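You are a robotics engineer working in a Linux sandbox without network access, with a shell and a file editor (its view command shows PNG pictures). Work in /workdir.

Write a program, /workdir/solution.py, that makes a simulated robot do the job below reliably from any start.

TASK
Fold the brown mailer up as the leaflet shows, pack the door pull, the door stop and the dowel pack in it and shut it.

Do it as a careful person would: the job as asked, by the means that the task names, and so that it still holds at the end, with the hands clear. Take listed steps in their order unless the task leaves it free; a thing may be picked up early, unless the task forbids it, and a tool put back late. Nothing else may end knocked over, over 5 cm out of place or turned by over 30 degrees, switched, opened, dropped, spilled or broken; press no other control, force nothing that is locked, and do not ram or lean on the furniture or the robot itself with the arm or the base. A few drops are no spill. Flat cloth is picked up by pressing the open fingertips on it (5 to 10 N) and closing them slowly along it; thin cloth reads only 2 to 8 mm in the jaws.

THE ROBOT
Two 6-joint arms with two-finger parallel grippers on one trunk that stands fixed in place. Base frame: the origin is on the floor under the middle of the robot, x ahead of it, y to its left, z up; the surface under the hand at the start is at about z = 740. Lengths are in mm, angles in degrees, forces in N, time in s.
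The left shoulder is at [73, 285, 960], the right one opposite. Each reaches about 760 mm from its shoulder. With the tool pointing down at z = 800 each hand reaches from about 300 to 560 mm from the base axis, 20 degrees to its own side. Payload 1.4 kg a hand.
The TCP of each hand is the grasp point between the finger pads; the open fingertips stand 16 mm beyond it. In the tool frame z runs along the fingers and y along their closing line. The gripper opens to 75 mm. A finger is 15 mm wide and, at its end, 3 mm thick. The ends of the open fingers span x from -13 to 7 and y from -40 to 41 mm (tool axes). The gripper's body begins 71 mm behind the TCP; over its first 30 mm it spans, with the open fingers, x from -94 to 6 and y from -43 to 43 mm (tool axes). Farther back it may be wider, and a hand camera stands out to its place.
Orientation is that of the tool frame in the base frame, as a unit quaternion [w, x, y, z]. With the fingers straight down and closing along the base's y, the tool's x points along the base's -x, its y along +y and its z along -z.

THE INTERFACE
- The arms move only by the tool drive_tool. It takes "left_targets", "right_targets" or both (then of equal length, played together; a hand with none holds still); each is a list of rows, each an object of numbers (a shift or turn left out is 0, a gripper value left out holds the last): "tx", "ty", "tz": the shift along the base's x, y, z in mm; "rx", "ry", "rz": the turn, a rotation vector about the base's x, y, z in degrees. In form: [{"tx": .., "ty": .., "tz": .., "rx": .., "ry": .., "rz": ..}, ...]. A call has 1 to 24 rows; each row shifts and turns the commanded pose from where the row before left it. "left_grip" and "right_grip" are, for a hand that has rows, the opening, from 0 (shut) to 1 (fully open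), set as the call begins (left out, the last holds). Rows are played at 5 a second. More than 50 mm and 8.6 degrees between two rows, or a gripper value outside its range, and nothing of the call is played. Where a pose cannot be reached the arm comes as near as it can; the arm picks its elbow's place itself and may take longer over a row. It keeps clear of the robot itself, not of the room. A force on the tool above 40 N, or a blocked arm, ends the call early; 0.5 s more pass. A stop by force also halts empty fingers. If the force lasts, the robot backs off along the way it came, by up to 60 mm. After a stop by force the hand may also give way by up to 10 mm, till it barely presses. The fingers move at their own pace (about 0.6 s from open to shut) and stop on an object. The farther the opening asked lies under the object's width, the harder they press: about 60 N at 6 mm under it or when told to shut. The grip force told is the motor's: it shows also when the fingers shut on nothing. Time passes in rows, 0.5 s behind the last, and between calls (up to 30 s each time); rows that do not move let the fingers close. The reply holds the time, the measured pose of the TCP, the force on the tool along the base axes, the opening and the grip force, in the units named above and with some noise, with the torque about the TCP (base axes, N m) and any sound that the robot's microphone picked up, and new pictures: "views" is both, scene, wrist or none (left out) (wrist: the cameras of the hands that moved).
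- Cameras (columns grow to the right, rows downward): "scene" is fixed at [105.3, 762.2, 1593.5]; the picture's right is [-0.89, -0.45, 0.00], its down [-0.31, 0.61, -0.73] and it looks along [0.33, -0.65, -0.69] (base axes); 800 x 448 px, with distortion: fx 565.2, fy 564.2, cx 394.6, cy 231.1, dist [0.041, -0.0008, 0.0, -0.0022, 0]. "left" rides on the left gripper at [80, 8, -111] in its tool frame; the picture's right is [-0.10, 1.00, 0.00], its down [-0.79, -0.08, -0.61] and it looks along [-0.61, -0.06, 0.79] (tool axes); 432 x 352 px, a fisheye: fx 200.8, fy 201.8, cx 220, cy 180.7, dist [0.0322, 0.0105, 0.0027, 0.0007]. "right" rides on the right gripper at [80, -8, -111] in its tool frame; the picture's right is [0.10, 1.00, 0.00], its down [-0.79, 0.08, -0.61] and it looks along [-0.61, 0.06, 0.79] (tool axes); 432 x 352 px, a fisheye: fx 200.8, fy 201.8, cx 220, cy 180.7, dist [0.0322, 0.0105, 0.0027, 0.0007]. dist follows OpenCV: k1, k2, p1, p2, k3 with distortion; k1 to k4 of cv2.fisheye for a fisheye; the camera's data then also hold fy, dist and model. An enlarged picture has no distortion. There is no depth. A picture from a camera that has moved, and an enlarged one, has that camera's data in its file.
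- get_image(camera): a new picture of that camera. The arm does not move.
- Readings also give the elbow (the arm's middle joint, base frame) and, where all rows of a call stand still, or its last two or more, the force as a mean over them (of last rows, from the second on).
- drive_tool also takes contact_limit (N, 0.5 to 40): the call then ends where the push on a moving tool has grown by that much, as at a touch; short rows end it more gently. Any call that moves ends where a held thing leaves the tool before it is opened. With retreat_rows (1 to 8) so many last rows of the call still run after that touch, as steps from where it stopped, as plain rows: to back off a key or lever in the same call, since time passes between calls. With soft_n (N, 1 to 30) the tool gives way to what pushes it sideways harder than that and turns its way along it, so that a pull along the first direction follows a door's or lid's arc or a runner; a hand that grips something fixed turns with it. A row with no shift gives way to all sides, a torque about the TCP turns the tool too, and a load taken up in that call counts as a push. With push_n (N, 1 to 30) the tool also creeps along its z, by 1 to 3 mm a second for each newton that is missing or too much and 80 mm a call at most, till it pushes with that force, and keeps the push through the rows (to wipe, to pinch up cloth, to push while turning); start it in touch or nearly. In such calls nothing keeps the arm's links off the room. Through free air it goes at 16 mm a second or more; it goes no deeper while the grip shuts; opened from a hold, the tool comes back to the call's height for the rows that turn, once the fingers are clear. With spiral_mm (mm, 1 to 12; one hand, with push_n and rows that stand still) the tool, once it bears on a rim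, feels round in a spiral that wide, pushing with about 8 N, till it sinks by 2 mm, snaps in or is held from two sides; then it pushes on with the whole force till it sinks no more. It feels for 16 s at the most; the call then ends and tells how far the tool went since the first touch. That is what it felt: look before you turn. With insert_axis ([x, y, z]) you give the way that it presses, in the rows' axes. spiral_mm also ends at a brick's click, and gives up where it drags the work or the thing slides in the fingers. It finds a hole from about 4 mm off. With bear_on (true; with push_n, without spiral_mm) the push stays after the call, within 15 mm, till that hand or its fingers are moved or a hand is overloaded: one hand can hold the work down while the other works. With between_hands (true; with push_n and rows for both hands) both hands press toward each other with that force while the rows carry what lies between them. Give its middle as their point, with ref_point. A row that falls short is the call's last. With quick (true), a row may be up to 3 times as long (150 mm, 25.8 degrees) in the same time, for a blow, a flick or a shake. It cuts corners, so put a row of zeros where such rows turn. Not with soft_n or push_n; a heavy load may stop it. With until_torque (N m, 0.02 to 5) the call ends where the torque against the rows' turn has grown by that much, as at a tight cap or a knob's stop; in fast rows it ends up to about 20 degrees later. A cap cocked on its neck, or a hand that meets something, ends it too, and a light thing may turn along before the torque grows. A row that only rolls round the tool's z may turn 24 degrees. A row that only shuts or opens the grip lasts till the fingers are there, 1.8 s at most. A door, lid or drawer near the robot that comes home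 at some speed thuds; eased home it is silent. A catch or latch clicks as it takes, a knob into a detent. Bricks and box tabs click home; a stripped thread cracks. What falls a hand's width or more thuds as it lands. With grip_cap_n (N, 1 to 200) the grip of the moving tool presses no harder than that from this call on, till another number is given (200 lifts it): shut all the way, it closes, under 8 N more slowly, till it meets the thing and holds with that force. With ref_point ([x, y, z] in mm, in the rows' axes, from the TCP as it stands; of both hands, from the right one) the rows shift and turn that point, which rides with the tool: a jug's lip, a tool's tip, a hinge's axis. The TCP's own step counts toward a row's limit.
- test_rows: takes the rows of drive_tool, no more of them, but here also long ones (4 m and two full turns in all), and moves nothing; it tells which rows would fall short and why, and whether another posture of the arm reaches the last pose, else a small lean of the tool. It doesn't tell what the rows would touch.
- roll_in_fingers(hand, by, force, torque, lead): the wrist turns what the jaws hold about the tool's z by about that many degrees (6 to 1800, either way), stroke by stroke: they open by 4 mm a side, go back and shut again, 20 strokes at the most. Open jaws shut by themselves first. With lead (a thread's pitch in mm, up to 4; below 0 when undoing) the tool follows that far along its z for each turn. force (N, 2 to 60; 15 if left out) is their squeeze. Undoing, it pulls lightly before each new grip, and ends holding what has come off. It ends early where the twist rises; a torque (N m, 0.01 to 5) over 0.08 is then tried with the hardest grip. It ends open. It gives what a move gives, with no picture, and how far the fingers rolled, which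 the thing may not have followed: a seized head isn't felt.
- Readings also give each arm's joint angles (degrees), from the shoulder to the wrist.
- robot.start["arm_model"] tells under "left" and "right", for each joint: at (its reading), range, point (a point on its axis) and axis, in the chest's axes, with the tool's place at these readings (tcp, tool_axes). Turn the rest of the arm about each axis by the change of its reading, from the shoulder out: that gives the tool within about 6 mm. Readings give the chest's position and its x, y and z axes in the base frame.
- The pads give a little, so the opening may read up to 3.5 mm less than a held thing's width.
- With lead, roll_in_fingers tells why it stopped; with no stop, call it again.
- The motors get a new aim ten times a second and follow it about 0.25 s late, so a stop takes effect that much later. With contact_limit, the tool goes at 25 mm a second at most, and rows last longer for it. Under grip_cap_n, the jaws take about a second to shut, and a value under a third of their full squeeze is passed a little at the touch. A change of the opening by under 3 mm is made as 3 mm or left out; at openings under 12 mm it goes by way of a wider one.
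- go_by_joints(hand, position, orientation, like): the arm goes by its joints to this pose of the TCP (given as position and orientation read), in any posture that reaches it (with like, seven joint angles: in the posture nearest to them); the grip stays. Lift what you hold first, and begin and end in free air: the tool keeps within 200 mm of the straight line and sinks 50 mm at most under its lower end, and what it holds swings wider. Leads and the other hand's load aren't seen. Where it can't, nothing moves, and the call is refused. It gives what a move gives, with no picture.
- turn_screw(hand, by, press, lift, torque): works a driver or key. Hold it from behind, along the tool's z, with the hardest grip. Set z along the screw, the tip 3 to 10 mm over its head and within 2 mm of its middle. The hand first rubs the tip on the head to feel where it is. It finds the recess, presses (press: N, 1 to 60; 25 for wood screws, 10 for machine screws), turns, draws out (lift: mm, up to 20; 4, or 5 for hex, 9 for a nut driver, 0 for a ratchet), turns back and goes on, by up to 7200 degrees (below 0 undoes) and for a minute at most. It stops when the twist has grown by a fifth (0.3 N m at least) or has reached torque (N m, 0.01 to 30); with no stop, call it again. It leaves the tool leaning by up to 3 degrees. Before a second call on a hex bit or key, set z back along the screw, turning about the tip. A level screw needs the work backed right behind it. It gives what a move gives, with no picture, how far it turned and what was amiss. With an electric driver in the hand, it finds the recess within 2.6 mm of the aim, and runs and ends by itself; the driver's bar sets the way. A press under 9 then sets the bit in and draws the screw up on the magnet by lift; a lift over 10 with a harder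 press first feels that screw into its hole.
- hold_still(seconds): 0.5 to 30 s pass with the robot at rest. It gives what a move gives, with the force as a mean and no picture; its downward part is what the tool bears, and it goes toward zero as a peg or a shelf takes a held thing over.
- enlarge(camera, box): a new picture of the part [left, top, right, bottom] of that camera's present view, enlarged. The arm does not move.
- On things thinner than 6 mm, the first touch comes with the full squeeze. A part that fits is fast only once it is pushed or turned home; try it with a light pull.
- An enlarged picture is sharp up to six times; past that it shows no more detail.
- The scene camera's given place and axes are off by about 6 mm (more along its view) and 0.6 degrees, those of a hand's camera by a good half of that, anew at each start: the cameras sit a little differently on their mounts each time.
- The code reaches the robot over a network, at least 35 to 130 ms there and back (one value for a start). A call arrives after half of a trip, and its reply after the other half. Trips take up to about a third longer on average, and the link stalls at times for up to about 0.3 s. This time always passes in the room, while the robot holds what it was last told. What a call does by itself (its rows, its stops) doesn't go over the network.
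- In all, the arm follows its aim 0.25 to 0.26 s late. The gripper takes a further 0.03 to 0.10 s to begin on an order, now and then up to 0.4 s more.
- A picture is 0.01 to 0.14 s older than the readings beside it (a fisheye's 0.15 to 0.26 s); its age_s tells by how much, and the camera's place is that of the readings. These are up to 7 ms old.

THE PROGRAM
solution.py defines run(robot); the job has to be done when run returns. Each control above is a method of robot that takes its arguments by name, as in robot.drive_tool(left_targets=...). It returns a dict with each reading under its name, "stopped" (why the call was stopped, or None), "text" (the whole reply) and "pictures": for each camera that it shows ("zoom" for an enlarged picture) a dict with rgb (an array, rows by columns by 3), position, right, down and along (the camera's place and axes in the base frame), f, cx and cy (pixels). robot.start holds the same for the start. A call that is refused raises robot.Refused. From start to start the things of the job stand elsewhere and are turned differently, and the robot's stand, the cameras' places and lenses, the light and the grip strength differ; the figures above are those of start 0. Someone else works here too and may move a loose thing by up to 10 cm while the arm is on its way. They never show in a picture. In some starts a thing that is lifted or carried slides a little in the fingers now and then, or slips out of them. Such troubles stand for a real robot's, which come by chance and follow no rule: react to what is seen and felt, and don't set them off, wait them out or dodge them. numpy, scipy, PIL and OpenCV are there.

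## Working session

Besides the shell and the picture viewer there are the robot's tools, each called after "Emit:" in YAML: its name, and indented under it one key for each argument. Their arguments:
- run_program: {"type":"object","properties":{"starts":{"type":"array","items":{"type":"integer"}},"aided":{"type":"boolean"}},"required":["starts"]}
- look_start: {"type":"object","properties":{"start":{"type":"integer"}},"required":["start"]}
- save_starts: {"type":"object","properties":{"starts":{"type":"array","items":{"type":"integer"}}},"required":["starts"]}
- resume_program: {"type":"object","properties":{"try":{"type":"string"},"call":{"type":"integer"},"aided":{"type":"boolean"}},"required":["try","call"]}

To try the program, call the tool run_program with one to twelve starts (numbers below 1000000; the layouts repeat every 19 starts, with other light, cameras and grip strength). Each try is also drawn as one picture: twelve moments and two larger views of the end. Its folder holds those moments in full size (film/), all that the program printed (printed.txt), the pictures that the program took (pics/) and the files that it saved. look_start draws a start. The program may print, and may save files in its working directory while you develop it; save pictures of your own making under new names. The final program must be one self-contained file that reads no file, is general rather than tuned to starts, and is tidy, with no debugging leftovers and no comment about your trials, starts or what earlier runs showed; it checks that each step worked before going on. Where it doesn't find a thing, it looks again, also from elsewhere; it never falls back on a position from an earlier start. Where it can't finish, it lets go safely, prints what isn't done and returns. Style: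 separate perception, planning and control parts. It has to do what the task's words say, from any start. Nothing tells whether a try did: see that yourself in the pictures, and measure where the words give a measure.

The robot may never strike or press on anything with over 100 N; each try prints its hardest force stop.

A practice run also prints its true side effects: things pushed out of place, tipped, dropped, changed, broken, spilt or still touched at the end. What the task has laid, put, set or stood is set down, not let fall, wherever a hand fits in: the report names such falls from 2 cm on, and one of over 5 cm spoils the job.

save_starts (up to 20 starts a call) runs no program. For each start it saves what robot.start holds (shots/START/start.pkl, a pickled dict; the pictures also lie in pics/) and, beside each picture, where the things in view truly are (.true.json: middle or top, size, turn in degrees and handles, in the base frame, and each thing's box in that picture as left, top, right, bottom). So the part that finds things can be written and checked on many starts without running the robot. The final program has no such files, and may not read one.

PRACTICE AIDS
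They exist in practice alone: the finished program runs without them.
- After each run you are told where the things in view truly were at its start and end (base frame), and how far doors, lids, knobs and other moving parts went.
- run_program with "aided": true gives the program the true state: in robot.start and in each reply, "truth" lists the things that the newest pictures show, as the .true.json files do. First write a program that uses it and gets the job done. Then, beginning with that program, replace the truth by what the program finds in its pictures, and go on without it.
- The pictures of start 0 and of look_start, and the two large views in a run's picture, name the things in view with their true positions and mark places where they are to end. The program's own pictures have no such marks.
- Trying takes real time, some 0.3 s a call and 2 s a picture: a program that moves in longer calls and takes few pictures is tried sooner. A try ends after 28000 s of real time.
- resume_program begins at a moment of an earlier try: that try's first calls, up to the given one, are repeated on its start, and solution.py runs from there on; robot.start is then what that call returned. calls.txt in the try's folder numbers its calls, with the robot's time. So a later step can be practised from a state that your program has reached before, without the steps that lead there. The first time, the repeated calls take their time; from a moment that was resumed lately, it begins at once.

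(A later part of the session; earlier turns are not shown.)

```bash
cd /workdir && ls && wc -l core.py motion.py sight.py base.py steps.py devx.py y1.py y2.py y3.py && cat core.py
```

```text
a1.py
a2.py
a3.py
a4.py
a5.py
a6.py
b.sh
base.py
build.py
check.py
core.py
ctl.py
d.sh
dev.py
devx.py
dry.py
e1.py
e10.py
e11.py
e2.py
e3.py
e4.py
e5.py
e6.py
e7.py
e8.py
e9.py
g1.py
g10.py
g11.py
g12.py
g13.py
g14.py
g15.py
g16.py
g2.py
g3.py
g4.py
g5.py
g6.py
g7.py
g8.py
g9.py
geo.py
kin.py
model.py
mont.py
motion.py
motion_new.py
opt.py
opt2.py
pics
pv.py
runs
s17.py
shots
sight.py
solution.py
start0
steps.py
t1.py
t2.py
tape.py
tmp
tp.py
tv.py
v.sh
v1.py
vis.py
x1.py
x10.py
x11.py
x12.py
x2.py
x3.py
x4.py
x5.py
x6.py
x7.py
x8.py
x9.py
y1.py
y2.py
y3.py
  224 core.py
  250 motion.py
  217 sight.py
  101 base.py
   76 steps.py
   29 devx.py
   28 y1.py
   51 y2.py
   26 y3.py
 1002 total
import copy

import cv2
import numpy as np
from scipy.ndimage import gaussian_filter, map_coordinates
from scipy.optimize import least_squares
from scipy.spatial import cKDTree
from scipy.spatial.transform import Rotation, Slerp

TABLE = 740.0
UP = np.array([0.0, 0.0, 1.0])


def unit(v):
    v = np.asarray(v, float)
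    return v / np.linalg.norm(v)


def cos(a):
    return np.cos(np.radians(a))


def sin(a):
    return np.sin(np.radians(a))


def heading(v):
    return np.degrees(np.arctan2(v[1], v[0]))


def wrap(a, period=360):
    return (a + period / 2) % period - period / 2


def turn(axis, angle):
    """Rotation matrix for an angle about a unit axis."""
    x, y, z = axis
    c, s = cos(angle), sin(angle)
    k = 1 - c
    return np.array([[c + x * x * k, x * y * k - z * s, x * z * k + y * s],
                     [y * x * k + z * s, c + y * y * k, y * z * k - x * s],
                     [z * x * k - y * s, z * y * k + x * s, c + z * z * k]])


def from_rotvec(v):
    return Rotation.from_rotvec(np.radians(v)).as_matrix()


def to_rotvec(rot):
    return np.degrees(Rotation.from_matrix(rot).as_rotvec())


def from_quat(q):
    return Rotation.from_quat([q[1], q[2], q[3], q[0]]).as_matrix()


def axes(fingers, camera):
    """Tool orientation from the way the fingers point and the side on which the camera sits."""
    z = unit(fingers)
    x = unit(np.asarray(camera, float) - z * (np.asarray(camera, float) @ z))
    return np.column_stack([x, np.cross(z, x), z])


def slope(azimuth, dip):
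    """Direction toward an azimuth and down by an angle."""
    return np.array([cos(azimuth) * cos(dip), sin(azimuth) * cos(dip), -sin(dip)])


def leaning(azimuth, tilt=0, roll=0):
    """Tool orientation with the fingers tilted from straight down toward an azimuth."""
    return turn(UP, azimuth) @ turn((0, 1, 0), -tilt) @ np.diag([-1.0, 1, -1]) @ turn(UP, roll)


class Chain:
    """Kinematics of one arm."""
    JOINTS = [0, 1, 3, 4, 5, 6]
    STRETCHED = np.array([[180], [180], [158], [180], [180], [180]])

    def __init__(self, model, chest=(0, 0, 960.0)):
        self.at = np.array(model['at'])[self.JOINTS]
        self.range = np.minimum(np.array(model['range'])[self.JOINTS], self.STRETCHED)
        self.points = np.array(model['point'])[self.JOINTS] + chest
        self.axes = np.array([unit(model['axis'][j]) for j in self.JOINTS])
        self.tcp = np.array(model['tcp']) + chest
        self.rot = Rotation.from_matrix(np.array(model['tool_axes']).T).as_matrix()

    def corrected(self, errors):
        """This chain with offsets in its six joints and a tilt of its mount."""
        chain, tilt, foot = copy.copy(self), from_rotvec(errors[6:9]), self.points[0]
        chain.at = self.at - errors[:6]
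        chain.points, chain.tcp = foot + (self.points - foot) @ tilt.T, foot + tilt @ (self.tcp - foot)
        chain.axes, chain.rot = self.axes @ tilt.T, tilt @ self.rot
        return chain

    def links(self, q):
        """TCP, tool axes, and a point and the direction of each joint axis."""
        rot, shift, points, directions = np.eye(3), np.zeros(3), [], []
        for point, axis, angle in zip(self.points, self.axes, q - self.at):
            points.append(rot @ point + shift)
            directions.append(rot @ axis)
            step = turn(axis, angle)
            shift = shift + rot @ (point - step @ point)
            rot = rot @ step
        return rot @ self.tcp + shift, rot @ self.rot, np.array(points), np.array(directions)

    def pose(self, q):
        return self.links(q)[:2]

    def solve(self, tcp, rot, q, steps=60):
        """Joint angles for a pose, sought from q, and by how much they miss it."""
        low, high = self.range.T
        best, damping = None, 100.0
        for _ in range(steps):
            p, r, points, directions = self.links(q)
            error = np.r_[tcp - p, 200 * np.radians(to_rotvec(rot @ r.T))]
            miss = np.linalg.norm(error)
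            if best is None or miss < best[1]:
                best = q, miss, error, np.c_[np.cross(directions, p - points), 200 * directions].T
                damping = max(100.0, damping / 3)
            else:
                damping *= 6
            q, miss, error, jac = best
            if miss < 0.05 or damping > 1e7:
                break
            push = jac.T @ error
            jac = jac * ~(((q <= low) & (push < 0)) | ((q >= high) & (push > 0)))
            step = np.degrees(jac.T @ np.linalg.solve(jac @ jac.T + damping * np.eye(6), error))
            q = np.clip(q + step * 25 / max(25, np.abs(step).max()), low, high)
        return best[:2]


def mailer_panels():
    """Outline, hinge and parent of each panel, in the plane of the flat blank: u across, v toward the lid."""
    panels = {}

    def add(name, parent, pivot, axis, outline):
        panels[name] = dict(parent=parent, pivot=np.array([*pivot, 0.0]), axis=np.array([*axis, 0.0]),
                            outline=np.array(outline, float))

    def both(half):
        return half + [(-u, v) for u, v in half[::-1]]

    add('base', None, (0, 0), (1, 0), both([(108.3, -64), (108.3, 64)]))
    add('front', 'base', (0, -64), (-1, 0),
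        both([(0.1, -126), (6, -127.5), (10, -132), (11, -136.5), (105.3, -136.5), (105.3, -64)]))
    add('back', 'base', (0, 64), (1, 0), both([(105.3, 64), (105.3, 137)]))
    add('lid', 'back', (0, 137), (1, 0), both([(97.3, 137), (97.3, 261.4)]))
    add('tuck', 'lid', (0, 261.4), (1, 0),
        both([(93, 261.4), (93, 306), (91.3, 314.4), (86.6, 321.6), (79.4, 326.3), (71, 328)]))
    flaps = [
        ('front ear', 'front', 105, [(105, -135), (140, -132.5), (165, -119.3), (165, -71), (161, -67.3), (105, -67.3)]),
        ('back ear', 'back', 105, [(105, 67.3), (161, 67.3), (165, 71), (165, 119.3), (140, 132.5), (105, 135)]),
        ('outer', 'base', 108.3, [(108.3, -65.2), (181.3, -65.2), (181.3, 65.2), (108.3, 65.2)]),
        ('top', 'outer', 181.3, [(181.3, -61.3), (188.1, -61.2), (188.1, 61.2), (181.3, 61.3)]),
        ('inner', 'top', 188.1, [(188.1, -61.2), (259.7, -58.2), (259.7, 58.2), (188.1, 61.2)]),
        ('wing', 'lid', 97.1, [(97.1, 139), (107, 140), (118, 144), (129, 151), (141, 162), (152, 175.5),
                               (162, 191), (162, 231), (97.1, 254)])]
    for side, s in (('right', 1), ('left', -1)):
        for name, parent, u, outline in flaps:
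            parent = parent if parent in panels else f'{side} {parent}'
            add(f'{side} {name}', parent, (s * u, 0), (0, -s), [(s * a, b) for a, b in outline][::s])
    return panels


PANELS = mailer_panels()
CARD = 3.0


def inside(outline, points):
    """Which points lie in a polygon."""
    x, y = points[..., 0, None], points[..., 1, None]
    a, b = outline, np.roll(outline, -1, 0)
    slope = (b[:, 0] - a[:, 0]) / (b[:, 1] - a[:, 1] + 1e-12)
    return (((a[:, 1] > y) != (b[:, 1] > y)) & (x < a[:, 0] + slope * (y - a[:, 1]))).sum(-1) % 2 == 1


def fill(outline, step):
    """Points that cover a polygon and its rim."""
    low, high = outline.min(0), outline.max(0)
    grid = np.stack(np.meshgrid(*[np.arange(a + step / 2, b, step) for a, b in zip(low, high)]), -1).reshape(-1, 2)
    rim = [np.linspace(a, b, 1 + int(np.linalg.norm(b - a) / step), endpoint=False)
           for a, b in zip(outline, np.roll(outline, -1, 0))]
    points = np.vstack([grid[inside(outline, grid)], *rim])
    return np.c_[points, np.zeros(len(points))]


SURFACES = {name: fill(panel['outline'], 9) for name, panel in PANELS.items()}


class Mailer:
    """Where the mailer lies and how far each crease is folded."""

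    def __init__(self, x, y, yaw, folds=None):
        self.x, self.y, self.yaw = x, y, yaw
        self.folds = dict(folds or {})
        self.rot = turn(UP, yaw)
        self.origin = np.array([x, y, TABLE])

    def point(self, local):
        return self.origin + np.asarray(local, float) @ self.rot.T

    def local(self, point):
        return (np.asarray(point, float) - self.origin) @ self.rot

    def folded(self, folds):
        return Mailer(self.x, self.y, self.yaw, {**self.folds, **folds})

    def frames(self):
        """Rotation and shift that take each panel's mid-plane from the flat blank into the room."""
        frames = {'base': (self.rot, self.origin + UP * CARD / 2)}
        for name, panel in PANELS.items():
            if panel['parent']:
                rot, shift = frames[panel['parent']]
                fold = turn(panel['axis'], self.folds.get(name, 0))
                frames[name] = rot @ fold, shift + rot @ (panel['pivot'] - fold @ panel['pivot'])
        return frames

    def on(self, name, u, v, off=0.0):
        """Place of a point of the flat blank that rides with a panel, off its outer face, and the panel's axes."""
        rot, shift = self.frames()[name]
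        return rot @ [u, v, -off] + shift, rot

    def cloud(self):
        return np.vstack([SURFACES[name] @ rot.T + shift for name, (rot, shift) in self.frames().items()])
```

```bash
cd /workdir && cat motion.py
```

```text
from core import *

FINGERTIP = 16.0
JAW = 75.0
NO_FORCE = np.zeros(3)
SHELF = 162, 852
ESCAPES = (0, 0), (60, 0), (130, 0), (210, 0), (290, 0), (20, 70), (90, 90)


class Setback(Exception):
    """A step did not go as planned."""


def hand_spheres(gap):
    """Centres, in the tool frame, and radii of spheres that cover the gripper and its camera."""
    spheres = [(x, s * (gap / 2 + r / 2), FINGERTIP - h, r) for s in (1, -1)
               for h, back, r in ((4, -4, 4), (12, -10, 4), (22, -17, 5), (36, -30, 8), (52, -48, 11), (64, -70, 12))
               for x in np.linspace(back, 6.5 - r, 1 + int((6.5 - back) / (1.6 * r)))]
    wide = max(41, gap / 2 + 22) - 12
    spheres += [(x, y, -70, 14) for x in np.linspace(-82, -6, 5) for y in np.linspace(-wide, wide, 5)]
    spheres += [(-44, 0, z, 38) for z in (-100, -130, -160)] + [(x, 0, -128, 12) for x in (10, 30, 50)]
    return np.array(spheres + [(88, 0, -120, 26)])


class Arm:
    """Turns wanted fingertip poses and forces into joint aims that allow for soft joints, friction and play."""
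    STIFFNESS = np.array([80, 80, 80, 10, 10, 10.0])
    FRICTION = np.array([0.35, 1.25, 0.88, 0.7, 0.82, 0.52])
    PLAY = np.array([0.19, 0.06, 0.05, 0.08, 0.1, 0.0])

    def __init__(self, name, start):
        self.name = name
        self.side = 1 if name == 'left' else -1
        self.stated = self.chain = Chain(start['arm_model'][name])
        self.bias = np.array([0, 0, -0.25, 0, 0, 0])
        self.point = np.array([0, 0, FINGERTIP])
        self.grip = None
        self.read(start)
        self.restart()

    def read(self, reply):
        rough = np.array(reply[self.name + '_joint angles'])[Chain.JOINTS]
        self.reading = self.stated.solve(np.array(reply[self.name + '_position']),
                                         from_quat(reply[self.name + '_orientation']), rough, steps=4)[0]
        self.gap = reply[self.name + '_finger_gap']
        self.load = np.array(reply[self.name + '_wrist_force'])

    def restart(self):
        """Plan on from where the arm stands."""
        self.aim = self.wanted = self.farthest = self.reading
        self.sense = np.zeros(6)
        self.force = NO_FORCE
        self.queue = []

    @property
    def q(self):
        """The joint angles, which trail their motors by the play."""
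        return self.reading - self.PLAY * self.sense

    def pose(self, q=None):
        """Place of the working point, and the tool axes."""
        tcp, rot = self.chain.pose(self.q if q is None else q)
        return tcp + rot @ self.point, rot

    def planned(self):
        return self.pose(self.wanted)

    def solve(self, place, rot, q):
        return self.chain.solve(place - rot @ self.point, rot, q)

    def posture(self, place, rot):
        """Joint readings for a pose, wherever the arm stands now, and by how much they miss it."""
        azimuth = heading(place - self.chain.points[0])
        best = None
        for roll in (0, -80, 80):
            found = self.solve(place, rot, np.array([azimuth, 50, 60, 40, 90, roll]))
            best = found if best is None or found[1] < best[1] else best
            if best[1] < 0.1:
                break
        return best

    def step(self, q, force):
        moved = q - self.farthest
        self.sense = np.where((moved * self.sense <= 0) & (np.abs(moved) > 0.15), np.sign(moved), self.sense)
        self.farthest = np.where(moved * self.sense > 0, q, self.farthest)
        tcp, rot, points, directions = self.chain.links(q)
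        torque = np.cross(directions, tcp + rot @ self.point - points) @ force / 1000
        aim = q + self.bias + (self.FRICTION + self.PLAY) * self.sense + np.degrees(torque / self.STIFFNESS)
        self.queue.append(np.clip(aim, self.chain.range[:, 0] + 0.3, self.chain.range[:, 1] - 0.3))
        self.wanted, self.force = q, force

    def line(self, place=None, rot=None, force=None, speed=120, spin=35, rows=1):
        """Queue a straight move of the working point, ending with this force on what it touches."""
        p0, r0 = self.planned()
        f0 = self.force
        shift = np.zeros(3) if place is None else place - p0
        swing = np.zeros(3) if rot is None else to_rotvec(rot @ r0.T)
        force = f0 if force is None else np.asarray(force, float)
        rows = int(max(rows, np.ceil(5 * max(np.linalg.norm(shift) / speed, np.linalg.norm(swing) / spin) - 0.02)))
        for f in np.arange(1, rows + 1) / rows:
            q, miss = self.solve(p0 + f * shift, from_rotvec(f * swing) @ r0, self.wanted)
            if miss > 2: say('   IK miss', self.name, round(miss, 1), p0 + f * shift, q)
            if miss > 15:
                raise Setback(f'the {self.name} arm cannot reach there')
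            self.step(q, f0 + f * (force - f0))

    def spheres(self, q):
        """Centres and radii of spheres that cover the arm from the elbow on."""
        tcp, rot, points, directions = self.chain.links(q)
        hand = hand_spheres(self.gap if self.grip is None else max(self.gap, self.grip * JAW))
        links = np.r_[np.linspace(points[2], points[3], 9), [points[4], points[4] - 42 * directions[4]]]
        return np.r_[tcp + hand[:, :3] @ rot.T, links], np.r_[hand[:, 3], np.full(len(links), 38)]

    def room(self, q, things, beside=None, beyond=0):
        """Least distance of the arm, from so far behind the fingertips on, to things, table, shelf and the other arm."""
        points, sizes = self.spheres(q)
        counted = np.linalg.norm(points - self.pose(q)[0], axis=1) >= beyond
        points, sizes = points[counted], sizes[counted]
        gaps = [things.query(points)[0], points[:, 2] - TABLE,
                np.hypot(np.maximum(points[:, 0] - SHELF[0], 0), np.maximum(points[:, 2] - SHELF[1], 0))]
        if beside is not None:
            gaps.append((np.linalg.norm(points[:, None] - beside[0], axis=-1) - beside[1]).min(1) - 20)
        return (np.min(gaps, 0) - sizes).min()

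    def margin(self, q):
        """Degrees left to the nearest joint limit."""
        return np.abs(q[:, None] - self.chain.range).min()

    def route(self, stations):
        """Postures, a row apart, of an eased move by the joints through some postures."""
        stations = np.array([self.wanted, *stations])
        poses = [self.pose(q) for q in stations]
        rows = [0.01 + max(np.abs(qb - qa).max() / 6, np.linalg.norm(b[0] - a[0]) / 32,
                           np.linalg.norm(to_rotvec(b[1] @ a[1].T)) / 6)
                for qa, qb, a, b in zip(stations, stations[1:], poses, poses[1:])]
        marks, count = np.r_[0, np.cumsum(rows)], 3 + int(sum(rows))
        at = marks[-1] * (1 - cos(180 * np.arange(1, count + 1) / count)) / 2
        return np.stack([np.interp(at, marks, joint) for joint in stations.T], 1)

    def correct(self):
        """Queue a nudge that takes out what is left of the error at the end of a free move."""
        error = self.wanted - self.q
        sense = np.where(np.abs(error) > 0.1, np.sign(error), self.sense)
        nudge = np.where(np.abs(error) > 0.1, error + 0.8 * (self.FRICTION + self.PLAY) * (sense - self.sense), 0)
        self.queue.append(self.aim + nudge)
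        self.sense, self.farthest = sense, self.wanted

    def use(self, finger=None, gap=None):
        """Work with the middle of the fingertips, or with the one fingertip that lies toward a direction."""
        across = 0 if finger is None else np.sign(self.planned()[1][:, 1] @ finger) * (self.gap if gap is None else gap) / 2
        self.point = np.array([0, across, FINGERTIP])

    def open(self, gap):
        self.grip = float(np.clip(gap / JAW, 0, 1))


def rest_pose(arm):
    """Where an arm waits: high, on its own side and out of the other's way."""
    return np.array([250, 470 * arm.side, 960.0]), leaning(35 * arm.side)


class Rig:
    """Plays the queued moves of both arms."""

    def __init__(self, robot):
        self.robot = robot
        self.left, self.right = Arm('left', robot.start), Arm('right', robot.start)
        self.arms = self.left, self.right

    def other(self, arm):
        return self.left if arm is self.right else self.right

    def note(self, reply):
        for arm in self.arms:
            arm.read(reply)
        return reply

    def go(self, still=0, **options):
        arms = [arm for arm in self.arms if arm.queue or arm.grip is not None]
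        count = max(1, max(len(arm.queue) for arm in arms)) + still
        rows = {arm: [] for arm in arms}
        for i in range(count):
            steps = {}
            for arm in arms:
                p0, r0 = arm.stated.pose(arm.aim)
                arm.aim = arm.queue[i] if i < len(arm.queue) else arm.aim
                p1, r1 = arm.stated.pose(arm.aim)
                steps[arm] = np.r_[p1 - p0, to_rotvec(r1 @ r0.T)]
            parts = 1 + int(max(max(np.linalg.norm(s[:3]) / 49, np.linalg.norm(s[3:]) / 8.5) for s in steps.values()))
            for arm in arms:
                rows[arm] += [dict(zip(('tx', 'ty', 'tz', 'rx', 'ry', 'rz'), (steps[arm] / parts).tolist()))] * parts
        options.update({arm.name + '_grip': arm.grip for arm in arms if arm.grip is not None})
        for arm in arms:
            arm.queue, arm.grip = [], None
        for i in range(0, len(rows[arms[0]]), 24):
            reply = self.note(self.robot.drive_tool(**{a.name + '_targets': rows[a][i:i + 24] for a in arms}, **options))
            if reply['stopped'] or 'short' in reply['text']:
                say('   STOP', reply['stopped'], [l for l in reply['text'].split(chr(10)) if 'short' in l or 'stop' in l])
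                raise Setback('a move was cut short')
        return reply

    def obstacles(self):
        return np.zeros((1, 3))

    def travel(self, arm, place, rot):
        """Queue a move through free air, by the first of some ways that keeps clear of everything."""
        goal, miss = arm.posture(place, rot)
        if miss > 15:
            say('   IK miss travel', arm.name, round(miss, 1), place, goal)
            raise Setback(f'the {arm.name} arm cannot reach there')
        things, other = cKDTree(self.obstacles()), self.other(arm)
        beside, start = other.spheres(other.wanted), arm.planned()[0]

        def room(q):
            return arm.room(q, things, beside)

        def raised(q, height, back):
            p, r = arm.pose(q)
            return arm.solve(p + height * UP - back * r[:, 2], r, q)[0]

        ends = room(arm.wanted), room(goal)
        home = arm.posture(*rest_pose(arm))[0]
        outs, ins = ([raised(q, *escape) for escape in ESCAPES] for q in (arm.wanted, goal))
        ways = [[]] + [[a, *via, b] for via in ([], [home], [raised(home, 130, 0)]) for a in outs for b in ins]
        least, best = 14, None
        for way in sorted(ways, key=lambda way: np.abs(np.diff([arm.wanted, *way, goal], axis=0)).max(1).sum()):
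            route, lack = arm.route([*way, goal]), 0
            for q in route[np.argsort(np.arange(len(route)) % 4, kind='stable')]:
                here = arm.pose(q)[0]
                need = min(30, ends[0] + 0.2 * np.linalg.norm(here - start), ends[1] + 0.2 * np.linalg.norm(here - place))
                lack = max(lack, (need - room(q)) * 20 / max(need, 12))
                if lack >= least:
                    break
            else:
                least, best = lack, route
            if least < 3:
                break
        if least >= 3 or min(ends) < 3: say('   TRAVEL', arm.name, 'lack', float(least), 'ends', *ends)
        if best is None:
            raise Setback(f'the {arm.name} arm finds no free way')
        for q in best:
            arm.step(q, NO_FORCE)

    def settle(self, arm, tolerance=1.5):
        """Play what is queued and bring the arm onto its planned place."""
        self.go(still=2)
        for _ in range(3):
            if np.linalg.norm(arm.pose()[0] - arm.planned()[0]) > tolerance:
                arm.correct()
                self.go(still=2)
```

```bash
cd /workdir && cat steps.py devx.py y1.py y2.py y3.py
```

```text
from base import *
U, V = np.array([1.0, 0, 0]), np.array([0, 1.0, 0])


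def hand(azimuth, dip, roll=0):
    return leaning(azimuth, 90 - dip, roll)


def blend(keys, at):
    """Tool axes between keys of (parameter, tool axes)."""
    rotations = Rotation.from_matrix([key[1] for key in keys])
    return Slerp([key[0] for key in keys], rotations)(np.clip(at, keys[0][0], keys[-1][0])).as_matrix()


class Folder(Bench):
    def pinch(self, arm, spot, outward, camera, peak, skew=0, shut=0.86):
        box = self.box

        def tool(a):
            return box.rot @ axes((outward * sin(a) - UP * cos(a)) * cos(skew) - camera * sin(skew), camera)
        place = box.point(spot)
        arm.use()
        arm.open(JAW)
        self.travel(arm, place + box.rot @ outward * JAW / 2 + 70 * UP, tool(-5))
        self.go()
        arm.use(-box.rot @ outward, JAW)
        arm.line(place + 12 * UP, speed=70)
        self.settle(arm)
        self.show(arm, 'over')
        arm.line(place, speed=20)
        arm.line(force=-22 * UP, rows=4)
        self.go(still=1)
        self.show(arm, 'pressed')
        arm.open(shut * JAW)
        self.go(still=5, grip_cap_n=14)
        self.show(arm, 'closed')
        arm.use(-box.rot @ outward)
        arm.line(place, tool(peak), spin=20)
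        self.go(still=1)
        self.show(arm, 'tilted')
        self.look(arm.name)
        arm.open(JAW)
        self.go(still=2)
        arm.line(force=NO_FORCE, rows=3)
        arm.line(place + 30 * UP)
        arm.line(place + 110 * UP, tool(10), spin=45)
        self.go(still=1)

    def hold(self, arm, spot, rot, gap=0, force=18, height=50):
        place = self.box.point(spot)
        arm.use()
        arm.open(gap)
        self.travel(arm, place + height * UP, self.box.rot @ rot)
        arm.line(place + 12 * UP, speed=70)
        arm.line(place, speed=20)
        arm.line(force=-force * UP, rows=4)
        self.go()

    def let_go(self, arm, height=130):
        arm.line(force=NO_FORCE, rows=3)
        arm.line(arm.planned()[0] + height * UP)
        self.go()

    def sweep(self, arm, name, path, hands, start, end, pressing=True):
        """Queue a push that turns a panel."""
        for angle in np.linspace(start, end, 1 + int(abs(end - start) / (5 if pressing else 8)))[1:]:
            place, rot, force = self.pushing(name, path, hands, angle)
            arm.line(place, rot, force * (1 if pressing else 0.3))

    def pushing(self, name, path, hands, angle):
        """Path rows are (angle, u, v, offset, force, give of the parent panel)."""
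        path = np.array(path, float)
        u, v, off, force, give = (np.interp(angle, path[:, 0], column) for column in path.T[1:])
        parent = PANELS[name]['parent']
        place, panel = self.box.folded({name: angle, parent: self.box.folds.get(parent, 0) + give}).on(name, u, v, off)
        return place, self.box.rot @ blend(hands, angle), force * panel[:, 2]
from base import *
np.set_printoptions(precision=1,suppress=True,linewidth=200)
def say(*a):
    with open('dbg.txt','a') as f: print(*[round(float(x),1) if isinstance(x,float) else np.array(x) if isinstance(x,list) and x and isinstance(x[0],float) else x for x in a],file=f)
def pname(n): return n.replace('brown mailer ','').replace(' wall top',' top').replace(' wall','').replace('lid wing','wing').replace('tuck flap','tuck')
def short(n): return n.replace('left ','L').replace('right ','R').replace('front ear','fe').replace('back ear','be')
class DevMix:
    def note(s,r):
        if 'left_position' in r: Rig.note(s,r)
        for l in r['text'].split('\n'):
            if 'sound' in l or 'click' in l or 'heard' in l: say('   SOUND',l)
        return r
    def n(s): return s.robot.__dict__.get('n',0)
    def show(s,a,tag=''):
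        p,R=a.pose();p0,R0=a.planned();say(f'[{s.n()}]',tag,a.name[0],'tip',s.box.local(p),'err',(p-p0)@s.box.rot,to_rotvec(R@R0.T)@s.box.rot,'F',a.load@s.box.rot,'gap',a.gap)
    def tie(s):
        t=[t for t in s.robot.start['truth'] if t['name']=='brown mailer'][0];s.T0=Mailer(*t['centre'][:2],t['yaw']),s.box
    def cal(s,p): return s.T0[1].point(s.T0[0].local(p))
    def truth(s,r,tag='',take=True):
        T=r.get('truth',[]);box=s.box;F={pname(t['name']):t['now'] for t in T if 'now' in t};txt=''
        for t in T:
            if t['name']=='brown mailer':
                p=s.cal(t['centre']);box=Mailer(p[0],p[1],t['yaw']+s.T0[1].yaw-s.T0[0].yaw,box.folds);txt=f"{p[0]:.0f} {p[1]:.0f} z{t['centre'][2]:.0f} yaw {box.yaw:.1f} tilt {t['tilt']}"
        say(f'[{s.n()}]',tag,'TRUTH',txt,' '.join(f"{short(k)}={v:.0f}" for k,v in sorted(F.items()) if abs(v)>.7))
        if take: s.box=box.folded(F)
    def expect(s,**k):s.box=s.box.folded(k)
    def look(s,c='scene',tag='',box=None,take=True):
        r=s.note(s.robot.get_image(camera=c) if box is None else s.robot.enlarge(camera=c,box=box));s.truth(r,tag,take);return r
class Dev(DevMix,Folder):pass
BACK=[(17,65,272,24,.5,0),(42,65,272,13,1,0),(63,65,189,9,1.2,0),(85,65,150,8,2,0),(110,60,118,7,2.5,0),(142,55,116,4,4,0),(160,55,116,4,4,0)]
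BACKH=[(a,axes(f,c)) for a,f,c in[(17,(-.9,-.1,-.42),(0,-1,.1)),(45,(-.9,-.25,-.3),(0,-.7,.7)),(70,(-.8,-.45,-.35),(0,-.9,.45)),(110,(-.5,-.5,-.7),(0,-1,-.1)),(160,(-.2,-.1,-1),(0,-1,0))]]
FRONT=[(22,-45,-122,12,0,0),(70,-45,-120,6,2,0),(142,-45,-117,3,4,0)]
FRONTH=[(24,axes(slope(68,44),U)),(70,axes(slope(64,48),U)),(145,axes(slope(55,56),(1,-.6,0)))]
def dwell(H,s=8):H.note(H.robot.hold_still(seconds=s))
def part1(robot):
    H=Dev(robot);L,R=H.arms
    H.calibrate();H.tie();H.look('scene',take=False)
    H.pinch(R,np.array([50,-64,3]),-V,U,60);H.look('right')
    H.pinch(R,np.array([118,62.5,3]),V,U,60,shut=.72);H.look("right",take=False)
    H.box=b=H.box.folded({'back':18,'front':50})
    R.use();R.open(0);p,r,f=H.pushing('back',BACK,BACKH,17);H.travel(R,p+120*UP+b.rot@U*70,r);H.go(grip_cap_n=200)
    H.hold(L,(-8,-32,3),hand(108,45,100),height=130,force=14);H.show(L);H.look('right');b=H.box
    p,r,f=H.pushing('back',BACK,BACKH,17);R.line(p+b.rot@U*70);R.line(p,speed=60)
    for a,c in((17,92),(92,127)):H.sweep(R,'back',BACK,BACKH,a,c);H.go(still=1);H.show(R,c);H.look('right',take=False)
    L.line(force=NO_FORCE,rows=3);p,r=L.planned();L.line(p+b.rot@[10,-45,55],speed=80);H.go();H.box=b.folded({'back':128,'front':30});p,r,f=H.pushing('front',FRONT,FRONTH,22);H.travel(L,p+b.rot@[-40,-110,50],r);H.go();H.show(R);H.look('left',take=False)
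    for a,F in((135,3),(143,7),(150,14),(158,22)):
        p,r,f=H.pushing('back',BACK,BACKH,a);R.line(p,r,F*unit(unit(f)-2*UP),rows=3)
    H.go(still=1);H.show(R);H.look('left',take=False);dwell(H,7);H.show(R);H.look('left',take=False)
    R.line(*H.pushing('back',BACK,BACKH,140),rows=4)
    H.sweep(R,'back',BACK[-3:],BACKH,140,70,False);R.line(R.planned()[0]+b.rot@[120,40,60],force=NO_FORCE);H.go();H.expect(back=90);H.look('right');H.look('left')
    p,r,f=H.pushing('front',FRONT,FRONTH,22);H.travel(L,p+H.box.rot@[-15,-35,0],r);H.go()
    H.hold(R,(40,28,3),hand(165,76,-15),force=15);H.show(R);H.look('right')
    p,r,f=H.pushing('front',FRONT,FRONTH,22);L.line(p,speed=50)
    H.sweep(L,'front',FRONT,FRONTH,22,149);H.go(still=1);H.show(L)
    dwell(H,7);H.look('left',take=False)
    H.sweep(L,'front',FRONT,FRONTH,149,70,False);L.line(L.planned()[0]+H.box.rot@[-20,-30,70],force=NO_FORCE);H.go();H.expect(front=83);H.look('left');H.let_go(R,80);H.look('right')
    return H
EAR=lambda s,m:[(a,m*u,s*v,o,f,g) for a,u,v,o,f,g in[(-45,150,102,6,0,0),(0,150,102,6,0,0),(50,148,104,6,.8,3),(90,141,108,6,1.2,2),(145,154,92,3,2,0)]]
FEH=[(-30,hand(135,52,-10)),(60,hand(162,41,0)),(143,hand(175,43,35))]
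BEH=[(-30,hand(200,30,36)),(60,hand(145,41,50)),(143,hand(115,50,30))]
def mirror(arm,rot):
    return np.diag([-arm.side,1,1])@rot@np.diag([1,-arm.side,1])
def at(H,arm,u,v,z):return H.box.point((-arm.side*u,v,z))
def way(H,arm,d):return H.box.rot@(np.array(d,float)*[-arm.side,1,1])
def wall_pose(b,arm,u=55,lean=25,depth=25):
    s=arm.side;p,fr=b.on('front',-s*u,-137+depth);z=fr[:,1]*cos(lean)+s*fr[:,0]*sin(lean)
    return p,axes(z,-s*fr[:,0])
def grasp_wall(H,arm,angle=None):
    p,r=wall_pose(H.box,arm);arm.use();arm.open(40);H.travel(arm,p-55*r[:,2],r);arm.line(p,speed=60);H.go(still=1)
    arm.open(0);H.go(still=5,grip_cap_n=30);H.show(arm)
    if angle:
        H.box=H.box.folded({'front':angle});arm.line(*wall_pose(H.box,arm),rows=3)
def release_wall(H,arm):
    arm.line(force=NO_FORCE,rows=2);H.go();arm.open(40);H.go(still=2);p,r=arm.planned();arm.line(p-60*r[:,2]);H.go()
def carry(H,arm,goal):
    box=H.box;spin=wrap(goal.yaw-box.yaw);count=1+int(max(abs(spin)/2.5,np.linalg.norm(goal.origin-box.origin)/8))
    for f in (1-cos(np.linspace(0,180,count+3)[1:]))/2:
        H.box=Mailer(*(box.origin+f*(goal.origin-box.origin))[:2],box.yaw+f*spin,box.folds);arm.line(*wall_pose(H.box,arm),force=NO_FORCE)
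    H.settle(arm);arm.line(force=-4*UP,rows=2);H.go();H.show(arm)
def spot(arm,x,y,yaw):return Mailer(x,-arm.side*y,-90-arm.side*(yaw+90))
def pinch(H,arm,edge,outward,camera,peak,skew=0,shut=.86,slack=7):
    box=H.box;tool=lambda a:box.rot@axes((outward*sin(a)-UP*cos(a))*cos(skew)-camera*sin(skew),camera);out=box.rot@outward
    edge=box.point([*edge,0]);arm.use();arm.open(JAW);H.travel(arm,edge-out*30+70*UP,tool(-9));H.go()
    arm.use(out,JAW);arm.line(edge+slack*out+10*UP,speed=70);H.settle(arm);H.show(arm,'over')
    arm.line(edge+slack*out-UP,speed=20);arm.line(force=-3*UP,rows=2);H.go(still=1);H.show(arm,'landed')
    arm.line(edge-3*out-UP,force=-3*UP-3*out,speed=15);H.go(still=1);H.show(arm,'slid')
    edge=edge+out*((arm.pose()[0]-edge)@out);place=edge-JAW*out+3*UP
    arm.use(-out,JAW);arm.line(place-2*UP,tool(-5),NO_FORCE,rows=3);arm.line(force=-19*UP,rows=4);H.go(still=1);H.show(arm,'pressed')
    arm.open(shut*JAW);H.go(still=5,grip_cap_n=14);H.show(arm,'closed');arm.use(-out);arm.line(place-2*UP,tool(peak),spin=20);H.go(still=15);H.show(arm,'tilted');H.look(arm.name,take=False)
    arm.open(JAW);H.go(still=2);arm.line(force=NO_FORCE,rows=3);arm.line(place+30*UP);arm.line(place+110*UP,tool(10),spin=45);H.go(still=1)
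def ear(H,arm,wall,peak=140):
    name=f'{arm.name} {wall} ear';P=EAR(1 if wall=='back' else -1,-arm.side);K=[(a,mirror(arm,r)) for a,r in(BEH if wall=='back' else FEH)];a0=min(H.box.folds.get(name,0),0)-20
    arm.use();arm.open(0);p,r,f=H.pushing(name,P,K,a0);H.travel(arm,p-35*r[:,2],r);arm.line(p,speed=60);H.go(grip_cap_n=200)
    for a,b in((a0,90),(90,peak)):H.sweep(arm,name,P,K,a,b);H.go(still=1);H.show(arm,b);H.look(arm.name,take=False)
    dwell(H,6)
    H.sweep(arm,name,[P[2],P[-1]],K,peak,70,False);arm.line(arm.planned()[0]+way(H,arm,[50,0,60]),force=NO_FORCE);H.go();H.expect(**{name:85});H.look(arm.name)
def part2(robot):
    H=part1(robot);L,R=H.arms
    H.rest(R);grasp_wall(H,L);carry(H,L,Mailer(420,0,-90));release_wall(H,L);H.look('left')
    for a in(L,R):
        pinch(H,a,(-a.side*259.7,0),-a.side*U,-V,53,skew=25);H.expect(**{a.name+' inner':25});H.look(a.name)
        if a is L:H.rest(L)
    for a in(L,R):
        o=H.other(a);grasp_wall(H,o,87);carry(H,o,spot(a,440,20,-88));H.look(a.name)
        ear(H,a,'front');carry(H,o,spot(a,425,0,-106));H.look(a.name);ear(H,a,'back');carry(H,o,spot(a,425,0,-90));H.look(a.name)
        if a is L:release_wall(H,R);H.travel(R,at(H,R,250,-40,130),H.box.rot@hand(170,60,45));H.go();H.look('right')
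    return H
def run(robot):part2(robot)
def upright(H,arm):
    name=arm.name+' back ear';b=H.box;w0,e0=b.folds['back'],b.folds[name]
    def pose(f):
        p,fr=b.folded({'back':w0+f*(91-w0),name:e0+min(1,2*f)*(74-e0)}).on(name,-arm.side*148,64+44);n=fr[:,2];dip=np.interp(w0+f*(91-w0),[57,91],[66,44])
        d=b.rot@slope(90,dip);d=unit(d-n*(d@n));x=np.cross(n,d)
        return p,axes(d,x*np.sign(x@b.rot@(-V*sin(dip)-UP*cos(dip)))),b.rot@V*-2.5*min(1,2*f)
    arm.use();arm.open(28);p,r,_=pose(0);H.travel(arm,p-50*r[:,2],r);arm.line(p,speed=60);H.go(still=1)
    arm.open(0);H.go(still=5,grip_cap_n=10)
    for f in np.linspace(0,1,8)[1:]:arm.line(*pose(f))
    H.go(still=2);H.show(arm);H.look(arm.name,take=False);arm.line(*pose(.85)[:2],NO_FORCE,rows=3);H.go();arm.open(28);H.go(still=2);p,r=arm.planned();arm.line(p-60*r[:,2]);H.go();H.expect(back=85);H.look(arm.name)
def rtool(b,arm,dip,skew=20):return b.rot@mirror(arm,axes((-U*cos(dip)-UP*sin(dip))*cos(skew)+V*sin(skew),-V))
def roll(H,R,v=-15):
    b=H.box;R.use();R.open(0);H.travel(R,at(H,R,285,v,30),rtool(b,R,30));H.go(grip_cap_n=200)
    for u,z,dip,gap,look in[(238,7,30,None,0),(205,55,30,None,0),(191,79,30,55,0),(149,102,30,None,0),(135,106,30,44,0),(122,104,30,None,0),(104,103,35,None,1),(90,95,50,None,0),(80,84,70,None,0),(76,66,85,None,0),(78,50,90,None,1)]:
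        if gap is not None:
            H.go();R.open(gap);H.go(still=3);R.use(way(H,R,UP-U),gap)
        R.line(at(H,R,u,v,z),rtool(b,R,dip),speed=50,spin=25)
        if look:H.go(still=2);H.show(R);H.look(R.name,take=False)
    for gap,z in((34,45),(24,40),(16,38),(9,38)):
        R.use(way(H,R,U),gap);R.open(gap);R.line(at(H,R,113,v,z),rows=3);H.go(still=3,grip_cap_n=15);H.show(R);H.look(R.name,take=False)
def part3(robot):
    H=part2(robot);L,R=H.arms
    if H.box.folds['back']<85:upright(H,R)
    roll(H,R)
    return H
def run(robot):part3(robot)
```

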